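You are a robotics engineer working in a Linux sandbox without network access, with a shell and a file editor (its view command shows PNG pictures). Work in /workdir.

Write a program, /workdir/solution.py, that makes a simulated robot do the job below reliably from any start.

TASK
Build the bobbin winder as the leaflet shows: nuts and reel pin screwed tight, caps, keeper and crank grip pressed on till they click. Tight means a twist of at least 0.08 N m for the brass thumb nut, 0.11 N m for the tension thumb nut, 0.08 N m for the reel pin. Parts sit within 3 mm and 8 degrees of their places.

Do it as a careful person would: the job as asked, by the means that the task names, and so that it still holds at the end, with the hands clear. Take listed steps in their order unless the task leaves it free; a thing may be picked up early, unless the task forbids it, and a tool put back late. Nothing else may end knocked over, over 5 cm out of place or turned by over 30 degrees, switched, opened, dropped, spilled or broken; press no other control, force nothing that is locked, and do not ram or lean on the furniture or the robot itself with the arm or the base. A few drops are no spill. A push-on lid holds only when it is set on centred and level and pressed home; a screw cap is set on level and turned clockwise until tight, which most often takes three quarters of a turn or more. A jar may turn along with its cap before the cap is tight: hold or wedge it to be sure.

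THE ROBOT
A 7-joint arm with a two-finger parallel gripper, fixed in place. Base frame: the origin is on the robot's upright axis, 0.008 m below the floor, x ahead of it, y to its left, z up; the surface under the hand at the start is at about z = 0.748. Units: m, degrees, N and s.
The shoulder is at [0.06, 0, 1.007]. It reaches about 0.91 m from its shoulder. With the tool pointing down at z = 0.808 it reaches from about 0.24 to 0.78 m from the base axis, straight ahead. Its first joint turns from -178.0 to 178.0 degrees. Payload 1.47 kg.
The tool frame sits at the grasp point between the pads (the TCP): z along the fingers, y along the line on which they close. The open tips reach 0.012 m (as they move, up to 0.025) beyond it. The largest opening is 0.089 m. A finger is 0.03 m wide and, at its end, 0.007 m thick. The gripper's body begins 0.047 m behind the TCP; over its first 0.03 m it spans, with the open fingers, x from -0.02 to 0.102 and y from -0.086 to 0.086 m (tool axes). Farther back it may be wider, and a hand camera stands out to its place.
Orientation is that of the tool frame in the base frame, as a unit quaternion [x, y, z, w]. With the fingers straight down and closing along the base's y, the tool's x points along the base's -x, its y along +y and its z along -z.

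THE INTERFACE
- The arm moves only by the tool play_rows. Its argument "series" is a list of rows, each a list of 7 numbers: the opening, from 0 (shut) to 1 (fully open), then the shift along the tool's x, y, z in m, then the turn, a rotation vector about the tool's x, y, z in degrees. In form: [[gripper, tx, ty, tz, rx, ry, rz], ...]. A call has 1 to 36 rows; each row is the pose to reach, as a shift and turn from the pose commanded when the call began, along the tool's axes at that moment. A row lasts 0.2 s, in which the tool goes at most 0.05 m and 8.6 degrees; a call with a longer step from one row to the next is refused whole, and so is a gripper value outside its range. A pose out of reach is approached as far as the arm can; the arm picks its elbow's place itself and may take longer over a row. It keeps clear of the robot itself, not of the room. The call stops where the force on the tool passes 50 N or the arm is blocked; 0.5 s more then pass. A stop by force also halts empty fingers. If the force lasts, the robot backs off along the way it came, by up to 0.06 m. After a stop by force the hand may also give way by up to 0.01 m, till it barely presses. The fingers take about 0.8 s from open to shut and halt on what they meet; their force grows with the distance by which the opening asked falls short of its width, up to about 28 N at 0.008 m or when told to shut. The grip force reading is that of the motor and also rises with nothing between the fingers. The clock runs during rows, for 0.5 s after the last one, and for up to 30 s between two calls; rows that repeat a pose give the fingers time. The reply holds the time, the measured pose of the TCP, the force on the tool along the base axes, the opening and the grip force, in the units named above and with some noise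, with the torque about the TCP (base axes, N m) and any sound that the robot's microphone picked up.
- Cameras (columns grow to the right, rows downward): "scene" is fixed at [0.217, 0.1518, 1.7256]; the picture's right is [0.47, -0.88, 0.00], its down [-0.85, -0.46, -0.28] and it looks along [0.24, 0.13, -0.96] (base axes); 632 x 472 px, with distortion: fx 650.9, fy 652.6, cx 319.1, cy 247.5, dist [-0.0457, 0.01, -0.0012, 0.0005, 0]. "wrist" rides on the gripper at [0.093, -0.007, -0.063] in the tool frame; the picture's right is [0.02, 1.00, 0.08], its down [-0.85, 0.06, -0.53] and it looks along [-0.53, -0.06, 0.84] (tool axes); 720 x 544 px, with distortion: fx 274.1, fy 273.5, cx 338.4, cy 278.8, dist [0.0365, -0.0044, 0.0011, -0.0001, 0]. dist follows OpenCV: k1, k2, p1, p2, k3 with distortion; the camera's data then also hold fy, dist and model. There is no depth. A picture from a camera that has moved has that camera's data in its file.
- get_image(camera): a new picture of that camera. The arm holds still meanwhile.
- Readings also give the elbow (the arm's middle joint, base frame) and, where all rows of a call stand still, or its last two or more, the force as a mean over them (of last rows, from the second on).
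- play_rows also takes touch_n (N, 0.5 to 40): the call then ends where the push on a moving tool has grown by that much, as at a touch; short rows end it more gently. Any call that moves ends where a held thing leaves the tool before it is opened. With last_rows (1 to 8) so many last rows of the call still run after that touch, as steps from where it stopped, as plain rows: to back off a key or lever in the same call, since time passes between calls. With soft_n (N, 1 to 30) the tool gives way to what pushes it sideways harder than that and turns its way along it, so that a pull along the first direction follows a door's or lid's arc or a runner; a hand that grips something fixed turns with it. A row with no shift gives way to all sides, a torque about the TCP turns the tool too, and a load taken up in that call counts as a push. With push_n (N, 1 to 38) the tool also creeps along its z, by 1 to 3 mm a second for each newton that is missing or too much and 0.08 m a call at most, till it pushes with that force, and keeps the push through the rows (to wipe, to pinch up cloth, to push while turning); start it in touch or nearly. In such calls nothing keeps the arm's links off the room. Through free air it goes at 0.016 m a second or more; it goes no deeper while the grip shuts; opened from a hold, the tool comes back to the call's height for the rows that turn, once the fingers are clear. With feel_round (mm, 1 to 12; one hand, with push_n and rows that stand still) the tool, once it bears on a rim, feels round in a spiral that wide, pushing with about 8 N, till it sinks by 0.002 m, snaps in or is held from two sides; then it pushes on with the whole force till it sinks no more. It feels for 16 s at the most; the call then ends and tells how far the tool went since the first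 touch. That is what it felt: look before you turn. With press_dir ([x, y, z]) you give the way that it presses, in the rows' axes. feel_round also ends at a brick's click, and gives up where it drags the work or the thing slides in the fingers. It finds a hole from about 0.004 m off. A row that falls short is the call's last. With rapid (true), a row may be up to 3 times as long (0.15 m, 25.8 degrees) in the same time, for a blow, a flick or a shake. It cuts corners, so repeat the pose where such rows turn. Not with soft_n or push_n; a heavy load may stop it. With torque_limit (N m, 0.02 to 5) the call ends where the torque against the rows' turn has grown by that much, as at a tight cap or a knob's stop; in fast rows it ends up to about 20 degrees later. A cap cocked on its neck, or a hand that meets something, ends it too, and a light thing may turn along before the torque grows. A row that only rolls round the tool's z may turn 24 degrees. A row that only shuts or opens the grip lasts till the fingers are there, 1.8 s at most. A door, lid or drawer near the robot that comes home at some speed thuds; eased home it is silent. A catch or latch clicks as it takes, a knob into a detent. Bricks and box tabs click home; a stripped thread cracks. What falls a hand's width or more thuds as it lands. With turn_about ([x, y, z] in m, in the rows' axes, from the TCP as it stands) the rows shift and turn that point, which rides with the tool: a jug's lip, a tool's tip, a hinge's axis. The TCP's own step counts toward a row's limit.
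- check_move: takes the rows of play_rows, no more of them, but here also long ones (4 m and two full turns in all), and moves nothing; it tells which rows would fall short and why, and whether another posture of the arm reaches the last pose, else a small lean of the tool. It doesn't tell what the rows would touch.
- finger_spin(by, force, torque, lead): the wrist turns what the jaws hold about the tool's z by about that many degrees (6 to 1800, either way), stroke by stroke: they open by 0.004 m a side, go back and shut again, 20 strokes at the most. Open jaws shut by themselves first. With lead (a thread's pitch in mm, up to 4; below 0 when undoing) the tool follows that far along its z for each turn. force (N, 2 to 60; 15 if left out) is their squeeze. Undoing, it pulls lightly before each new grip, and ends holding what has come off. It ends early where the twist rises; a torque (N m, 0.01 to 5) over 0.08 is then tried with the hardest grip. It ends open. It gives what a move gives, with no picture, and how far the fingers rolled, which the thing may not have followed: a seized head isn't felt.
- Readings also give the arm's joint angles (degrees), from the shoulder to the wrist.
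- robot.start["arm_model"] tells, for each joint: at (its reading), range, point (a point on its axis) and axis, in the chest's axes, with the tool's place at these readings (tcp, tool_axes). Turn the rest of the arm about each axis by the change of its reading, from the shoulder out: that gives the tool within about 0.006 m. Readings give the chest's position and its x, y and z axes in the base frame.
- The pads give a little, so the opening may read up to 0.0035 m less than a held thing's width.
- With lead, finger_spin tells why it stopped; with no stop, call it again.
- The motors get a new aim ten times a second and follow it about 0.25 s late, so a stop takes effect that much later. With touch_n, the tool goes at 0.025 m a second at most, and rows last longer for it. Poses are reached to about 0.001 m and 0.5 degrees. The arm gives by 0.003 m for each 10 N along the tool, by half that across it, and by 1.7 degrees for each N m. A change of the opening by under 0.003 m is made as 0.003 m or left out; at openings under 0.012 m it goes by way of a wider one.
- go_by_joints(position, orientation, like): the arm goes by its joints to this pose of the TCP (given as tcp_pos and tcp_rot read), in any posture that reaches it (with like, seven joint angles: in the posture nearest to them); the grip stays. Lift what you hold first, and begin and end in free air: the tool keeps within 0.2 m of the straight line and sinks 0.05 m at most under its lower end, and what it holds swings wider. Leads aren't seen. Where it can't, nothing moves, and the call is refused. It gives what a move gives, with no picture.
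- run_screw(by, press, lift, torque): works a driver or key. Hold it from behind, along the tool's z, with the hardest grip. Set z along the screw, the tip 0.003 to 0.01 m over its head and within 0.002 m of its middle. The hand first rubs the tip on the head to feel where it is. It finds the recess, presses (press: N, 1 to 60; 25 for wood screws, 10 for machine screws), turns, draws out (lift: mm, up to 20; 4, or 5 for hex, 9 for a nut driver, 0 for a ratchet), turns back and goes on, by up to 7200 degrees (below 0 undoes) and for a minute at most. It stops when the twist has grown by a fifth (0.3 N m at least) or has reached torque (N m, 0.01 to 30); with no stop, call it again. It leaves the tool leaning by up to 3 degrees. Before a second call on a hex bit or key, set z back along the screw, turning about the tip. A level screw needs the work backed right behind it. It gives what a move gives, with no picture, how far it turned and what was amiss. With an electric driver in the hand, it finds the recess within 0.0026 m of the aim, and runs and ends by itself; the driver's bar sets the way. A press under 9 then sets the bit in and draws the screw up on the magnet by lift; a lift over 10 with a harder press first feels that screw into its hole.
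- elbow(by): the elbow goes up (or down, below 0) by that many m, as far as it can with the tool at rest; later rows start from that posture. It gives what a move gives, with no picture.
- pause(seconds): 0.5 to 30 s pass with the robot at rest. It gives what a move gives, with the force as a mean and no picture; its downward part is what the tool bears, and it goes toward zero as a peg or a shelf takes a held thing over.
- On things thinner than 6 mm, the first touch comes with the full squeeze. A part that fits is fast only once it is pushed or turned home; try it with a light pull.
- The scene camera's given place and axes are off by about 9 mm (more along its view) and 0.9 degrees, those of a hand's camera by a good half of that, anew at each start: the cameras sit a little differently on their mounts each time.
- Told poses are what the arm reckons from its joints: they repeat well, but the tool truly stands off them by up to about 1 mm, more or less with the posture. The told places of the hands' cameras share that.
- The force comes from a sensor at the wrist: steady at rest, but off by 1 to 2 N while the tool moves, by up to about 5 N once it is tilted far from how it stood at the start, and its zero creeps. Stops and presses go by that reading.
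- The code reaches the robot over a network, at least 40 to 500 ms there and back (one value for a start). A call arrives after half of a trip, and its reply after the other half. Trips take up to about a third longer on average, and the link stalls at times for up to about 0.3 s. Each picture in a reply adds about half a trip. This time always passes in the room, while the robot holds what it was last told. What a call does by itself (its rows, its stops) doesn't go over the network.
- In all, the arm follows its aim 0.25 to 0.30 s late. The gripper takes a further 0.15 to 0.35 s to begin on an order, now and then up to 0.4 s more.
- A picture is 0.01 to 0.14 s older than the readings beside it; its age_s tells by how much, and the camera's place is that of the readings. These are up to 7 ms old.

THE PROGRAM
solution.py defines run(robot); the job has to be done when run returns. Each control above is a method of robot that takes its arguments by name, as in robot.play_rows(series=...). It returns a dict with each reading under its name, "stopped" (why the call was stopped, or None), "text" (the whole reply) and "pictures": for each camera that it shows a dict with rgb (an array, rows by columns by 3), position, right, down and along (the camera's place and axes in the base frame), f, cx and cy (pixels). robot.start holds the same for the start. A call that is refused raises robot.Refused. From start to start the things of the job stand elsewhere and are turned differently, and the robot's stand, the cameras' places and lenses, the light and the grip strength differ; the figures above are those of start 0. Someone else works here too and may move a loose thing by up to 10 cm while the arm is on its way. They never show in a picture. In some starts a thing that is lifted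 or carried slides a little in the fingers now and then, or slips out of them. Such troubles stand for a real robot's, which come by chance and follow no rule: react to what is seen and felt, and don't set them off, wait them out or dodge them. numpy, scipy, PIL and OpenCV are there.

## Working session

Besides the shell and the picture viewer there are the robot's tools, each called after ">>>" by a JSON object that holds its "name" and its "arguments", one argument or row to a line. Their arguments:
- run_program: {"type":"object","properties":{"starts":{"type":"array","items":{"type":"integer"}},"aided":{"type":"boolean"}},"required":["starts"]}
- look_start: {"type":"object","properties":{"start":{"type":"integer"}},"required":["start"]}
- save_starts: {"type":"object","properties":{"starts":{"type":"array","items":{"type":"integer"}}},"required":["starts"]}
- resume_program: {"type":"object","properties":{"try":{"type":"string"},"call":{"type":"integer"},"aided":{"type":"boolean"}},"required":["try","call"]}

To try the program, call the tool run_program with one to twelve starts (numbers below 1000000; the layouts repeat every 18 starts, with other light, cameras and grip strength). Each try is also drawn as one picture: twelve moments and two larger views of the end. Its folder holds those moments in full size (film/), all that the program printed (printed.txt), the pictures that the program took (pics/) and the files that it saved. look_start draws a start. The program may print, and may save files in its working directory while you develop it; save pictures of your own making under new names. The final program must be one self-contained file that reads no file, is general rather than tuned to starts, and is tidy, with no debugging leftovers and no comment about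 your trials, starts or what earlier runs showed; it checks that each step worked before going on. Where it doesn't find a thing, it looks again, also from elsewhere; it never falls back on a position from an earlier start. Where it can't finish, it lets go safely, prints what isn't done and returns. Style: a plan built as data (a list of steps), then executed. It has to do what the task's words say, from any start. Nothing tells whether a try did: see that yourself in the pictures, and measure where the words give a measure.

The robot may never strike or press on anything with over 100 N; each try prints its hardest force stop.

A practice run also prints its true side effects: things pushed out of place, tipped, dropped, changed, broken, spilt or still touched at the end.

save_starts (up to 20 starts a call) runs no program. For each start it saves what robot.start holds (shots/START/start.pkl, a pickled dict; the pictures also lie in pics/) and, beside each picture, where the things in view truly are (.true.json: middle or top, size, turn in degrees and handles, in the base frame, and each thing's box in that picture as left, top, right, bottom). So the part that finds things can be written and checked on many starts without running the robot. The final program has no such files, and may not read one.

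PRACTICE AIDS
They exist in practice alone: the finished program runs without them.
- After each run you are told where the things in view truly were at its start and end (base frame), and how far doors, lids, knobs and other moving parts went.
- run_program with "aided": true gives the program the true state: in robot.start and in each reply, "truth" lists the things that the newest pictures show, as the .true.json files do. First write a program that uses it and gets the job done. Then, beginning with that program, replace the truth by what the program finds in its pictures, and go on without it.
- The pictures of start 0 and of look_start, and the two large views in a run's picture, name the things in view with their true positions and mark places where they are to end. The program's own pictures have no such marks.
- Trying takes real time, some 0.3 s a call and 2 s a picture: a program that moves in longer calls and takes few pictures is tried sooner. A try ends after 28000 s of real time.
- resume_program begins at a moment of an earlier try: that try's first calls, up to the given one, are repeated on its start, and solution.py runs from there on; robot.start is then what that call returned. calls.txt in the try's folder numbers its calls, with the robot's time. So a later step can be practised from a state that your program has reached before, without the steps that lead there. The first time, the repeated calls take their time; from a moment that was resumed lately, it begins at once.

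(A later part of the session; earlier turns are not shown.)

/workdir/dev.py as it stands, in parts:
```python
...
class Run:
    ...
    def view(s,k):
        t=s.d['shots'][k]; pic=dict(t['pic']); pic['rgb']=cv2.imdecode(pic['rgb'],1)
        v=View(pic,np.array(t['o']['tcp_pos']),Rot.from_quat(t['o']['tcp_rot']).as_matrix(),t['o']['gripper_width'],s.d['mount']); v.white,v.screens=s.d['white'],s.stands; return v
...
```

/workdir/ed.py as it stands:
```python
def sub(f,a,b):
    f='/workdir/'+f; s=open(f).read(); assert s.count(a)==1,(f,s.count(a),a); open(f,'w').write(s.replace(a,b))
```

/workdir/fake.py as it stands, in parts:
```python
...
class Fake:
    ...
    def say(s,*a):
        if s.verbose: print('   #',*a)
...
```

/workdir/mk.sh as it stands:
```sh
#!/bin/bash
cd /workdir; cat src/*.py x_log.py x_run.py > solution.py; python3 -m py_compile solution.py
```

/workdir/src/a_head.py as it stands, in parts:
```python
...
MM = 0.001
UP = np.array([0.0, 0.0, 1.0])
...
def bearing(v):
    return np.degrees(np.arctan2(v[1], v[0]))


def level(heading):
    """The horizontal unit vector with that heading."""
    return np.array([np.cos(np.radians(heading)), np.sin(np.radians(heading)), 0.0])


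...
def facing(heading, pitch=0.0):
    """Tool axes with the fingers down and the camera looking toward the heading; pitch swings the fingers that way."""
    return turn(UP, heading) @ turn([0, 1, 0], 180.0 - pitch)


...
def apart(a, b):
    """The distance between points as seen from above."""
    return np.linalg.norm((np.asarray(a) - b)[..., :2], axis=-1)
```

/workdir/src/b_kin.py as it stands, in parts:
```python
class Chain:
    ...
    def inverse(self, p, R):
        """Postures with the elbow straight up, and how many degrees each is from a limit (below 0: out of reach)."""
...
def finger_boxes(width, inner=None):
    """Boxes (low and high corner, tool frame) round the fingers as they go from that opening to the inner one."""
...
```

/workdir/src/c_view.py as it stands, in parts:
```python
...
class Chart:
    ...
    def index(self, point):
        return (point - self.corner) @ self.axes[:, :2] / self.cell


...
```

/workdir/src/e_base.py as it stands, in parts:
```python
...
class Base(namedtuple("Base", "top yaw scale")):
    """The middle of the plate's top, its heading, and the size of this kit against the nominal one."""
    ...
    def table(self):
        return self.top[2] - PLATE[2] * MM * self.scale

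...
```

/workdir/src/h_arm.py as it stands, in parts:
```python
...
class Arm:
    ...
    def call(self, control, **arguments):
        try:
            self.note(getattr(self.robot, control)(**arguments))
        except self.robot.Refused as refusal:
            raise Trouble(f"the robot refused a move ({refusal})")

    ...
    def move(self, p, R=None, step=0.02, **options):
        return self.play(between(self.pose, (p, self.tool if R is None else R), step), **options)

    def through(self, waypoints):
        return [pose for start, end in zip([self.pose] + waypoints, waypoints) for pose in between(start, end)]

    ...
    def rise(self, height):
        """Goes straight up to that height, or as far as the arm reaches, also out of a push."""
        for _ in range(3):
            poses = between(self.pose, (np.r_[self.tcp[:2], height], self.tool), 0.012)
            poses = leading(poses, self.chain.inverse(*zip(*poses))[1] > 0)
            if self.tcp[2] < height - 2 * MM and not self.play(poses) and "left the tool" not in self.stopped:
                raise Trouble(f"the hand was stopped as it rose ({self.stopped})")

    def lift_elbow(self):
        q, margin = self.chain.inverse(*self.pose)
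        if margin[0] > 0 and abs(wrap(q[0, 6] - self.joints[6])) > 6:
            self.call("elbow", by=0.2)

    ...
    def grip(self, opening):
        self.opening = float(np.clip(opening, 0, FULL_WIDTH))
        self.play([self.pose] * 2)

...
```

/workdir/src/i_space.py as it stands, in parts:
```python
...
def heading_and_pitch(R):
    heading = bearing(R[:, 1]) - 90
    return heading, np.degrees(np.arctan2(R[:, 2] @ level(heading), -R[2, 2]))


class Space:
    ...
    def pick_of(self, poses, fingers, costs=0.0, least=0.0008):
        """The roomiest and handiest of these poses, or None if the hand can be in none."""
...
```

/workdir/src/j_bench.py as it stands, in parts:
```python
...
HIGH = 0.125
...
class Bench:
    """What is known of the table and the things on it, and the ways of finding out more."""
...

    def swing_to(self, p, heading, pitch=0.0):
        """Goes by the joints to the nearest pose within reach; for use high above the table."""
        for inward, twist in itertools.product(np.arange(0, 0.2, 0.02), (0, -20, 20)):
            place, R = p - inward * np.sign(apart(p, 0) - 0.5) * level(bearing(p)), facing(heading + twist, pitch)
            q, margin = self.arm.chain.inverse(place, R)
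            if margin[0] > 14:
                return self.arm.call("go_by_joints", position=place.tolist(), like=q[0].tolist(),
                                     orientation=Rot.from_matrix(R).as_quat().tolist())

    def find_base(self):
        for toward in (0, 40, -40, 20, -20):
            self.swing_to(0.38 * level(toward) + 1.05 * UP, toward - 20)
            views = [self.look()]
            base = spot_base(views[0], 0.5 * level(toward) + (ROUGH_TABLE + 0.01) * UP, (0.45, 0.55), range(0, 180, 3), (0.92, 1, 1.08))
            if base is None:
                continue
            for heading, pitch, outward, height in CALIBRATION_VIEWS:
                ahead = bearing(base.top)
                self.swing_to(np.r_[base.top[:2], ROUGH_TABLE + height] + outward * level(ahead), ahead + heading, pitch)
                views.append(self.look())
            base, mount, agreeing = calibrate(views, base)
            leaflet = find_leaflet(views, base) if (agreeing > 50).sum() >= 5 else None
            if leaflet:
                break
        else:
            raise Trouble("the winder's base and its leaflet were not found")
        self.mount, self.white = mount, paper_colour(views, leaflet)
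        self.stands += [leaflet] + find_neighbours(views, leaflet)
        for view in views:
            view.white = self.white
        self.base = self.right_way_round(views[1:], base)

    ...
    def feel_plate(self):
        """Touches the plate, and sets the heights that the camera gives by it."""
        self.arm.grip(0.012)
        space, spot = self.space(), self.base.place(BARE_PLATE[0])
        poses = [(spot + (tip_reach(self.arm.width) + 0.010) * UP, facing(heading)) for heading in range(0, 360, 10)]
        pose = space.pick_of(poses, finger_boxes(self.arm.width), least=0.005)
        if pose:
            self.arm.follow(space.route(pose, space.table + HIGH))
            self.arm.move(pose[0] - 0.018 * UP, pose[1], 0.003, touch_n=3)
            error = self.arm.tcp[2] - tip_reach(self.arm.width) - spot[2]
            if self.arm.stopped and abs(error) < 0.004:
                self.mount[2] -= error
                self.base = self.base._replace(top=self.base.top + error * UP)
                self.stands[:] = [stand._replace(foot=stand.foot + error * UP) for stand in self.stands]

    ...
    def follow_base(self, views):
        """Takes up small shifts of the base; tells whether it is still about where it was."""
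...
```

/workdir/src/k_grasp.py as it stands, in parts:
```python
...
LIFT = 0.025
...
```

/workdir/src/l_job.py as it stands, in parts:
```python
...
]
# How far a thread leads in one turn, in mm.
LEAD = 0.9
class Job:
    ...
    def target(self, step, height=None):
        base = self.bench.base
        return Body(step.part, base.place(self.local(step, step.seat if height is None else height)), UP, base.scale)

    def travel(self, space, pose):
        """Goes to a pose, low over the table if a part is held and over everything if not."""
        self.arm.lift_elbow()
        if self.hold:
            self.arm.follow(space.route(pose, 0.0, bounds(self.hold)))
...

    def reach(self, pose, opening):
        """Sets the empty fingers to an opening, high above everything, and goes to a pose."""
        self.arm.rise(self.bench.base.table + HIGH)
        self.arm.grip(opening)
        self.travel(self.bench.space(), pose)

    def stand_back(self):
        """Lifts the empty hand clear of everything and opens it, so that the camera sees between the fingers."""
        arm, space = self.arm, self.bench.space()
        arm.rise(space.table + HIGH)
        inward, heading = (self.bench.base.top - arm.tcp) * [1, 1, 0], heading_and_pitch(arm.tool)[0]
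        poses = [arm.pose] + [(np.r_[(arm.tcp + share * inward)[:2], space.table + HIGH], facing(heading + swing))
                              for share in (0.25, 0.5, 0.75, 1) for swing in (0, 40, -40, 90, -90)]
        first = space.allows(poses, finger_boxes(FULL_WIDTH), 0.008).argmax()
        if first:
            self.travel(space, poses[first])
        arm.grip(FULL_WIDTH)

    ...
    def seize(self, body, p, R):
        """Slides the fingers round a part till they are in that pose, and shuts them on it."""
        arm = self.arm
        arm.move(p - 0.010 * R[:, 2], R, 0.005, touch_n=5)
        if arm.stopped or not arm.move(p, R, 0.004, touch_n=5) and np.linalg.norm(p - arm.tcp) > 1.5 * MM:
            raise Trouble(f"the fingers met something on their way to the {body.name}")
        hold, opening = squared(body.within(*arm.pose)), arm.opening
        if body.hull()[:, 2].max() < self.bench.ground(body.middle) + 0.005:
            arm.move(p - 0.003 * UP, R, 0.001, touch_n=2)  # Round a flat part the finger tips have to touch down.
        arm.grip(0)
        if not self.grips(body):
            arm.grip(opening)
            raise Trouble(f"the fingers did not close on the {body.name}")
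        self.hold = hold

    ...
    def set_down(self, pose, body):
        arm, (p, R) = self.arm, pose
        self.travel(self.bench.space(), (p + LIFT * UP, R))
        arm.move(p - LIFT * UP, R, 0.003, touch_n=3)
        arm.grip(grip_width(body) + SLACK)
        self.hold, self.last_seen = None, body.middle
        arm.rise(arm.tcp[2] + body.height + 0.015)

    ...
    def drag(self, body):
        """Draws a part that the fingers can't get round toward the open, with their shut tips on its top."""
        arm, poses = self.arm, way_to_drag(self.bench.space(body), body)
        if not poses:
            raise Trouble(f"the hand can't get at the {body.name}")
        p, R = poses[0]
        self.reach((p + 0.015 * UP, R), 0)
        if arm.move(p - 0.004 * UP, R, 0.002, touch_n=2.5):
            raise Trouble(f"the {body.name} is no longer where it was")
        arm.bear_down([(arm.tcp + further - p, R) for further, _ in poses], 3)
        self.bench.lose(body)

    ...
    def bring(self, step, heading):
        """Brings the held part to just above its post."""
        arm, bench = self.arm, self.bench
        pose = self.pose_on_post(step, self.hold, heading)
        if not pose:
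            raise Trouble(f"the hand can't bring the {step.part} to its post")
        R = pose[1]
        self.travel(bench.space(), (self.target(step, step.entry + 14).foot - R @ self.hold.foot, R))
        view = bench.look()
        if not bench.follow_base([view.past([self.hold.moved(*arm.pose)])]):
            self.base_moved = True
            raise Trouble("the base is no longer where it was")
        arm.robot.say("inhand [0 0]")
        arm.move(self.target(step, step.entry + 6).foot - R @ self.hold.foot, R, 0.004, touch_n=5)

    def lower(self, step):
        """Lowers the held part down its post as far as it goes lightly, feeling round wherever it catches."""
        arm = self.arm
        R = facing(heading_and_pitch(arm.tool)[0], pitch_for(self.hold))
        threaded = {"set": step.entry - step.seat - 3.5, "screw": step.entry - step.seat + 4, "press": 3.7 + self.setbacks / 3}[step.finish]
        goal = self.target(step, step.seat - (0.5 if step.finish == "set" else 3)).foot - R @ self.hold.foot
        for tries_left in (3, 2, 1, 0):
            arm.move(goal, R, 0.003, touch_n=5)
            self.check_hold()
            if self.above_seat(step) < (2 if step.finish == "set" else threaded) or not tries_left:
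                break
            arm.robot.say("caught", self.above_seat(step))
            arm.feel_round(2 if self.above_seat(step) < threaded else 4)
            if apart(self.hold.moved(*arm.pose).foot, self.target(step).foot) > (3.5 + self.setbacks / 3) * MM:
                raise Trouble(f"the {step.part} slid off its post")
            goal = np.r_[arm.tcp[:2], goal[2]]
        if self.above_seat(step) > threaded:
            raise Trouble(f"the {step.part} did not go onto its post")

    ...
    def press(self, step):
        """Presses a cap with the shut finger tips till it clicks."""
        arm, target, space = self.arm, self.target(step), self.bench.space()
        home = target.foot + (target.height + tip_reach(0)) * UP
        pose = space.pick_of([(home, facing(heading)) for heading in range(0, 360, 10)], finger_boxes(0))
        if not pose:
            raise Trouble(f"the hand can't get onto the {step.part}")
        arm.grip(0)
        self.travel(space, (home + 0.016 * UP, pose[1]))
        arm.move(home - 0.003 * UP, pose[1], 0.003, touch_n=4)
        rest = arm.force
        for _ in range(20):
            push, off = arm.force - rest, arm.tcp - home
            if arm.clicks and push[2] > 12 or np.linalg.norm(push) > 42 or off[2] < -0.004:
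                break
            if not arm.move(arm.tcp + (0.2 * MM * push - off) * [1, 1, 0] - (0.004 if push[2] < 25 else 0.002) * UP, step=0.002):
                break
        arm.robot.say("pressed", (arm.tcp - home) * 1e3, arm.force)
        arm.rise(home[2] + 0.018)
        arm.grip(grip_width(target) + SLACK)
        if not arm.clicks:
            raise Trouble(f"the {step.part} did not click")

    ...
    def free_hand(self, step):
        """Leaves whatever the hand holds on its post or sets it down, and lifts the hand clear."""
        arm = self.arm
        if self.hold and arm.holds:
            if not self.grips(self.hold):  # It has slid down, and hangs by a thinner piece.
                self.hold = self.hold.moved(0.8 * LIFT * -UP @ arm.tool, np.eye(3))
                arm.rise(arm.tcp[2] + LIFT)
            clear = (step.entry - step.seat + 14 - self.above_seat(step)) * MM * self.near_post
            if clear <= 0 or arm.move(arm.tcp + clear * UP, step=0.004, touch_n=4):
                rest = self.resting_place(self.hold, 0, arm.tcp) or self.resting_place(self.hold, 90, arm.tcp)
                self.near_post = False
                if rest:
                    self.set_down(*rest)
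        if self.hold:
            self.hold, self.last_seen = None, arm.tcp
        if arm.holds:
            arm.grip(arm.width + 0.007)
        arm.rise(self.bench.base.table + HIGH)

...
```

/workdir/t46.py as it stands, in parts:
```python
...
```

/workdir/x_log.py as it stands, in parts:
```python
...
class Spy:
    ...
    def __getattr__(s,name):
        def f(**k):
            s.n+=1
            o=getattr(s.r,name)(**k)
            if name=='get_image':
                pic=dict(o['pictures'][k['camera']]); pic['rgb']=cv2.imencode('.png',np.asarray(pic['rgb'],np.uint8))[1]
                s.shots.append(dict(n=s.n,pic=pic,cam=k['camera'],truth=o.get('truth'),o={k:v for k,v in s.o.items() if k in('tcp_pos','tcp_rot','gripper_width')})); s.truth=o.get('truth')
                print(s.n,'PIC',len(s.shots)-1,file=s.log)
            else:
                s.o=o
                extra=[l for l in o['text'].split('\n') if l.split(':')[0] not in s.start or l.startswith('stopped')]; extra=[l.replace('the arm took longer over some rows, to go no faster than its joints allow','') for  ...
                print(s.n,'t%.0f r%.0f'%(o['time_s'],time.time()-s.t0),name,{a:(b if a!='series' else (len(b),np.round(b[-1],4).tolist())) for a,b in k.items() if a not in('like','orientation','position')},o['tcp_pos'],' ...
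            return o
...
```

```bash
cd /workdir && python3 - <<'EOF'
from ed import sub
f='src/h_arm.py'
sub(f,'''    def through(self, waypoints):''','''    def creep(self, p, R=None, touch=5, step=0.002):
        """Goes slowly till it touches something; tells whether it got there without a touch."""
        return self.move(p, R, step, touch_n=touch)

    def through(self, waypoints):''')
sub(f,'''    def lift_elbow(self):''','''    def swing_to(self, p, heading, pitch=0.0):
        """Goes by the joints to the nearest pose within reach, in the usual posture; for use high above the table."""
        for inward, twist in itertools.product(np.arange(0, 0.2, 0.02), (0, -20, 20)):
            place, R = p - inward * np.sign(apart(p, 0) - 0.5) * level(bearing(p)), facing(heading + twist, pitch)
            q, margin = self.chain.inverse(place, R)
            if margin[0] > 14:
                return self.call("go_by_joints", position=place.tolist(), orientation=Rot.from_matrix(R).as_quat().tolist(),
                                 like=q[0].tolist())

    def lift_elbow(self):''')
f='src/j_bench.py'
s=open(f).read(); a=s.index('    def swing_to'); b=s.index('    def find_base(self)'); s=s[:a]+s[b:]; s=s.replace('self.swing_to','self.arm.swing_to'); open(f,'w').write(s)
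sub(f,'self.arm.move(pose[0] - 0.018 * UP, pose[1], 0.003, touch_n=3)','self.arm.creep(pose[0] - 0.018 * UP, pose[1], 3, MM)')
f='src/l_job.py'
sub(f,'arm.move(p - 0.010 * R[:, 2], R, 0.005, touch_n=5)','arm.creep(p - 0.010 * R[:, 2], R, step=0.003)')
sub(f,'arm.move(p, R, 0.004, touch_n=5) and','arm.creep(p, R) and')
sub(f,'arm.move(p - 0.003 * UP, R, 0.001, touch_n=2)','arm.creep(p - 0.003 * UP, R, 2, MM)')
sub(f,'arm.move(p - LIFT * UP, R, 0.003, touch_n=3)','arm.creep(p - LIFT * UP, R, 3)')
sub(f,'arm.move(p - 0.004 * UP, R, 0.002, touch_n=2.5)','arm.creep(p - 0.004 * UP, R, 2.5, MM)')
sub(f,'arm.move(self.target(step, step.entry + 6).foot - R @ self.hold.foot, R, 0.004, touch_n=5)','arm.creep(self.target(step, step.entry + 6).foot - R @ self.hold.foot, R)')
sub(f,'arm.move(goal, R, 0.003, touch_n=5)','arm.creep(goal, R)')
sub(f,'arm.move(home - 0.003 * UP, pose[1], 0.003, touch_n=4)','arm.creep(home - 0.003 * UP, pose[1], 4)')
sub(f,'arm.move(arm.tcp + clear * UP, step=0.004, touch_n=4)','arm.creep(arm.tcp + clear * UP, touch=4)')
sub(f,'''        self.arm.rise(self.bench.base.table + HIGH)
        self.arm.grip(opening)
''','''        self.go_up()
        self.arm.grip(opening)
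''')
sub(f,'''        arm.rise(space.table + HIGH)
        inward''','''        self.go_up()
        inward''')
sub(f,'''    def reach(self, pose, opening):''','''    def go_up(self):
        """Lifts the empty hand over all the parts, and unwinds the shoulder if that has wound round."""
        arm, space = self.arm, self.bench.space()
        arm.rise(space.table + HIGH)
        if abs(arm.joints[0] - bearing(arm.tcp)) > 120:
            poses = [(UPRIGHT_REACH * level(way) + (space.table + HIGH + 0.04) * UP, facing(way + swing))
                     for way in bearing(self.bench.base.top) + np.array([0, -15, 15]) for swing in (70, 120, 180, 240, 290)]
            pose = space.pick_of(poses, finger_boxes(arm.width), least=0.03)
            if pose:
                self.travel(space, pose)
                arm.swing_to(pose[0], heading_and_pitch(pose[1])[0])
                arm.robot.say("unwound", arm.joints)

    def reach(self, pose, opening):''')
sub(f,'''# How far a thread leads''','''# The reach at which the upper arm stands upright, so that the shoulder can turn while the hand stays where it is.
UPRIGHT_REACH = 0.505
# How far a thread leads''')
sub('x_log.py',"o['gripper_width'],o['grip_force'],*extra","o['gripper_width'],o['grip_force'],'J%d,%d,%d'%tuple(o['joint angles'][:3]),*extra")
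EOF
./mk.sh; cat fake.py | cut -c1-200; cat src/f_table.py
```

```text
"""planning-only harness: python3 fake.py LAYOUT..."""
from dev import *
START=pickle.load(open('/workdir/shots/0/start.pkl','rb'))
class Fake:
    class Refused(Exception): pass
    def __init__(s,verbose=False): s.start=START; s.chain=Chain(START); s.p=np.array(START['tcp_pos']); s.R=Rot.from_quat(START['tcp_rot']).as_matrix(); s.w=FULL_WIDTH; s.rows=0; s.verbose=verbose
    def reply(s):
        q,_=s.chain.inverse(s.p,s.R)
        return dict(tcp_pos=s.p,tcp_rot=Rot.from_matrix(s.R).as_quat(),ft_force=[0,0,0],wrist_torque=[0,0,0],gripper_width=s.w,**{'joint angles':q[0]})
    def play_rows(s,series,**k):
        r=np.array(series[-1]); s.rows+=len(series)+4; s.p=s.p+s.R@r[1:4]; s.R=s.R@Rot.from_rotvec(r[4:],degrees=True).as_matrix(); s.w=r[0]*FULL_WIDTH; return s.reply()
    def elbow(s,by): return s.reply()
    def say(s,*a):
        if s.verbose: print('   #',*a)
class Dry(Job):
    def __init__(s,w,verbose=False):
        Job.__init__(s,Fake(verbose)); b=s.bench; s.notes=[]
        b.base=Base(*w['base']); b.stands=[Stand(*t) for t in w['stands']]; b.boards=[Board(*t) for t in w['boards']]; b.loose=[Body(*t) for t in w['loose']]
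        b.look=lambda: None; b.crank_heading=lambda views,wheel: w.get('crank',40.)
        b.built=list(w.get('built',[])); b.pedestals=[Body(*t) for t in w.get('pedestals',[]) if len(t)>3]
        r=s.arm.robot; r.p=b.on_table(-.2,0)+HIGH*UP; r.R=facing(b.stands[0].heading+60); s.arm.note(r.reply())
    def locate(s,name):
        bodies=[b for b in s.bench.loose if b.name==name]
        if not bodies: raise Trouble('lost')
        return min(bodies,key=lambda body: body.tilt + apart(body.foot, s.bench.base.top))
    def check_hold(s): pass
    def shift_on_table(s,body): return np.zeros(3)
    def grips(s,body): s.arm.grip(grip_width(body)); return True
    def take(s,body,grasp):
        p=heading_and_pitch(grasp.pose[1])[1]
        if abs(p)>1 or body.tilt: s.notes.append('%s t%.0f p%.0f'%(body.name.split()[-1],body.tilt,p))
        Job.take(s,body,grasp)
    def set_down(s,pose,body): Job.set_down(s,pose,body); s.bench.loose.append(body); s.bench.missing.remove(body.name); s.notes.append('>%.0f'%body.tilt)
    def drag(s,body):
        P=way_to_drag(s.bench.space(body),body)
        if not P: raise Trouble('no drag')
        s.reach((P[0][0]+.015*UP,P[0][1]),0); s.notes.append('DRAG')
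        s.bench.loose=[o for o in s.bench.loose if o is not body]; new=body.posed(body.middle+P[-1][0]-P[0][0]); h=new.hull()
        s.bench.loose.append(new.posed(new.middle-(h[:,2]-s.bench.ground(h,0)).min()*UP))
    def dry(s,step):
        h=s.fetch(step); pose=s.pose_on_post(step,s.hold,h); R=pose[1]
        s.travel(s.bench.space(),(s.target(step,step.entry+14).foot-R@s.hold.foot,R)); s.arm.move(*pose)
        s.let_go_on_post(step); s.bench.built.append((step.part,s.local(step,step.seat)))
        if step.part=='hand wheel': s.bench.built.append(("crank pin", POSTS["wheel post"] + CRANK_THROW * level(0) + 17.7 * UP))
def test(w,tag):
    j=Dry(w); t=time.time(); bad=0
    for step in STEPS:
        try: j.dry(step)
        except Trouble as e:
            import traceback; bad+=1
            j.notes.append('**FAIL %s: %s @%s'%(step.part,e,'/'.join(f.name for f in traceback.extract_tb(e.__traceback__)[2:-1]))); j.hold=None
            r=j.arm.robot; b=j.bench; r.p=b.on_table(-.2,0)+HIGH*UP; r.R=facing(b.stands[0].heading+60); j.arm.note(r.reply())
    print(tag,'%.0fs'%(time.time()-t),j.arm.robot.rows,' '.join(j.notes),flush=True); return bad
def world(i): return pickle.load(open(f'/workdir/worlds/{i}.pkl','rb'))
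if __name__=='__main__':
    for i in sys.argv[1:]: test(world(int(i)),i)


class Stand(namedtuple("Stand", "foot heading half_width")):
    """A leaflet leaning back on its stand: the middle of its lower edge, the heading in which one faces it, half its width."""
    LEAN, DEPTH, HEIGHT = np.radians(18.0), 0.145, 0.315

    def place(self, deep, along):
        """A point on the table, so far behind and left of the middle of the lower edge."""
        return self.foot + deep * level(self.heading) + along * level(self.heading + 90)

    def local(self, points):
        """How far points are in front of the sheet, behind its lower edge, beyond its sides, and above the table."""
        deep, along, high = np.moveaxis((points - self.foot) @ turn(UP, self.heading), -1, 0)
        return high * np.sin(self.LEAN) - deep * np.cos(self.LEAN), deep, np.abs(along) - self.half_width, high

    def distance(self, points):
        front, deep, beyond, high = self.local(points)
        gaps = np.stack([np.maximum(front, deep - self.DEPTH), beyond, high - self.HEIGHT])
        return np.linalg.norm(np.maximum(gaps, 0), axis=0) + np.minimum(gaps.max(0), 0)

    def hides(self, eye, points):
        near, far = self.local(eye)[0], self.local(points)[0]
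        share = np.abs(near) / (np.abs(near) + np.abs(far) + 1e-9)
        _, _, beyond, high = self.local(eye + share[..., None] * (points - eye))
        return (near * far < 0) & (beyond < 0) & (high < self.HEIGHT)


def paper_edges(views, middle, half_size):
    """A function that tells how strong a step from table to paper is along lines, given by heading, distances and stations."""
    chart = Chart(middle, 0.0, (half_size, half_size), 1.5 * MM)
    layers = []
    for view in views:
        colours, shown = view.from_above(chart.points)
        layers.append(np.ma.masked_array(colours.min(-1) - 0.5 * np.ptp(colours, axis=-1), ~shown))
    pale = np.ma.median(np.ma.stack(layers), 0).filled(np.nan)

    def steps(heading, ahead, along):
        line = middle + np.multiply.outer(ahead, level(heading))[..., None, :] + np.outer(along, level(heading + 90))
        paper, wood = (ndimage.map_coordinates(pale, np.moveaxis(chart.index(line + d * level(heading)), -1, 0), order=1)
                       for d in (3 * MM, -3 * MM))
        return np.clip(np.nan_to_num(paper - wood), 0, None)

    return steps


def best_run(flags):
    """The ends of the stretch in which true flags outnumber false ones the most."""
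    gain = np.cumsum(np.where(flags, 1, -1))
    return np.unravel_index(np.triu(gain[None] - gain[:, None]).argmax(), (len(gain),) * 2)


def find_leaflet(views, base):
    """The leaflet's lower edge: a long straight step from table to paper that all views put at the same place."""
    origin = np.r_[base.top[:2], base.table]
    steps = paper_edges(views, origin, 0.42)
    aheads, along = np.arange(0.05, 0.34, 2 * MM), np.arange(-0.25, 0.25, 5 * MM)
    headings = bearing(origin) + np.arange(-80, 80, 0.5)
    scores = np.array([np.sqrt(steps(heading, aheads, along)).mean(1) for heading in headings])
    i, j = np.unravel_index(ndimage.gaussian_filter(scores, 1).argmax(), scores.shape)
    along = np.arange(-0.34, 0.34, MM)
    step = steps(headings[i], aheads[j], along)
    first, last = along[list(best_run(step > 0.3 * np.percentile(step, 75)))]
    if not 0.3 < last - first < 0.5:
        return None
    return Stand(origin + aheads[j] * level(headings[i]) + (first + last) / 2 * level(headings[i] + 90),
                 headings[i], (last - first) / 2)


def find_neighbours(views, leaflet):
    """Other leaflets that stand in line with this one."""
    stands = []
    for side in (-1, 1):
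        outward = side * level(leaflet.heading + 90)
        middle = leaflet.foot + (leaflet.half_width + 0.24) * outward
        aheads, along = np.arange(-0.03, 0.03, 2 * MM), np.arange(-0.19, 0.19, MM)
        steps = paper_edges(views, middle, 0.2)(leaflet.heading, aheads, side * along)
        j = np.sqrt(steps).mean(1).argmax()
        first, last = along[list(best_run(steps[j] > 25))]
        if last - first > 0.08:
            stands.append(Stand(middle + aheads[j] * level(leaflet.heading) + (first + 0.25) * outward, leaflet.heading, 0.25))
    return stands


def paper_colour(views, leaflet):
    margin = (leaflet.foot + 4 * MM * (UP + np.tan(Stand.LEAN) * level(leaflet.heading))
              + np.outer(np.linspace(-0.9, 0.9, 60) * leaflet.half_width, level(leaflet.heading + 90)))
    return np.median(np.vstack([colours[shown & (colours.max(1) < 250)]
                                for colours, shown in (view.from_above(margin) for view in views)]), 0)
```

```bash
cd /workdir && python3 - <<'EOF'
from ed import sub
f='src/l_job.py'
sub(f,'(space.table + HIGH + 0.04) * UP, facing(way + swing))','(space.table + HIGH + 0.06) * UP, facing(way + swing))')
sub(f,'''                self.travel(space, pose)
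                arm.swing_to''','''                self.travel(space, pose)
                arm.lift_elbow()
                arm.swing_to''')
EOF
./mk.sh; python3 fake.py 3 13; python3 - <<'EOF'
from dev import *
r=Run(25,1891); S=r.d['shots']; b=Bench(None); w=r.d['states'][11]; b.base,b.built=Base(*w['base']),w['built']
for n in (517,545,564):
    k=[k for k,s in enumerate(S) if s['n']==n][0]; print(b.follow_base([r.view(k)]),b.base.top*1e3)
EOF
python3 t46.py "idler cap" 25 1854 7 371,243,755 250:266:0
```

```text
3 14s 2406 grip t88 p20 >0 pin t0 p-10 cap t34 p0 >0
13 14s 2575 collar t0 p-20 collar t0 p-50 grip t87 p0 >90 grip t90 p20 >0
True [498.63 259.83 753.6 ]
True [497.64 259.22 753.6 ]
True [497.67 259.19 753.6 ]
4 1s [(0.56, [0.0, -0.0, 0.0], 88, 147, 'rel1.0 gap-0.2'), (0.55, [1.0, -1.0, -0.0], 96, -34, 'rel1.0 gap-0.7')] FALSE []
```

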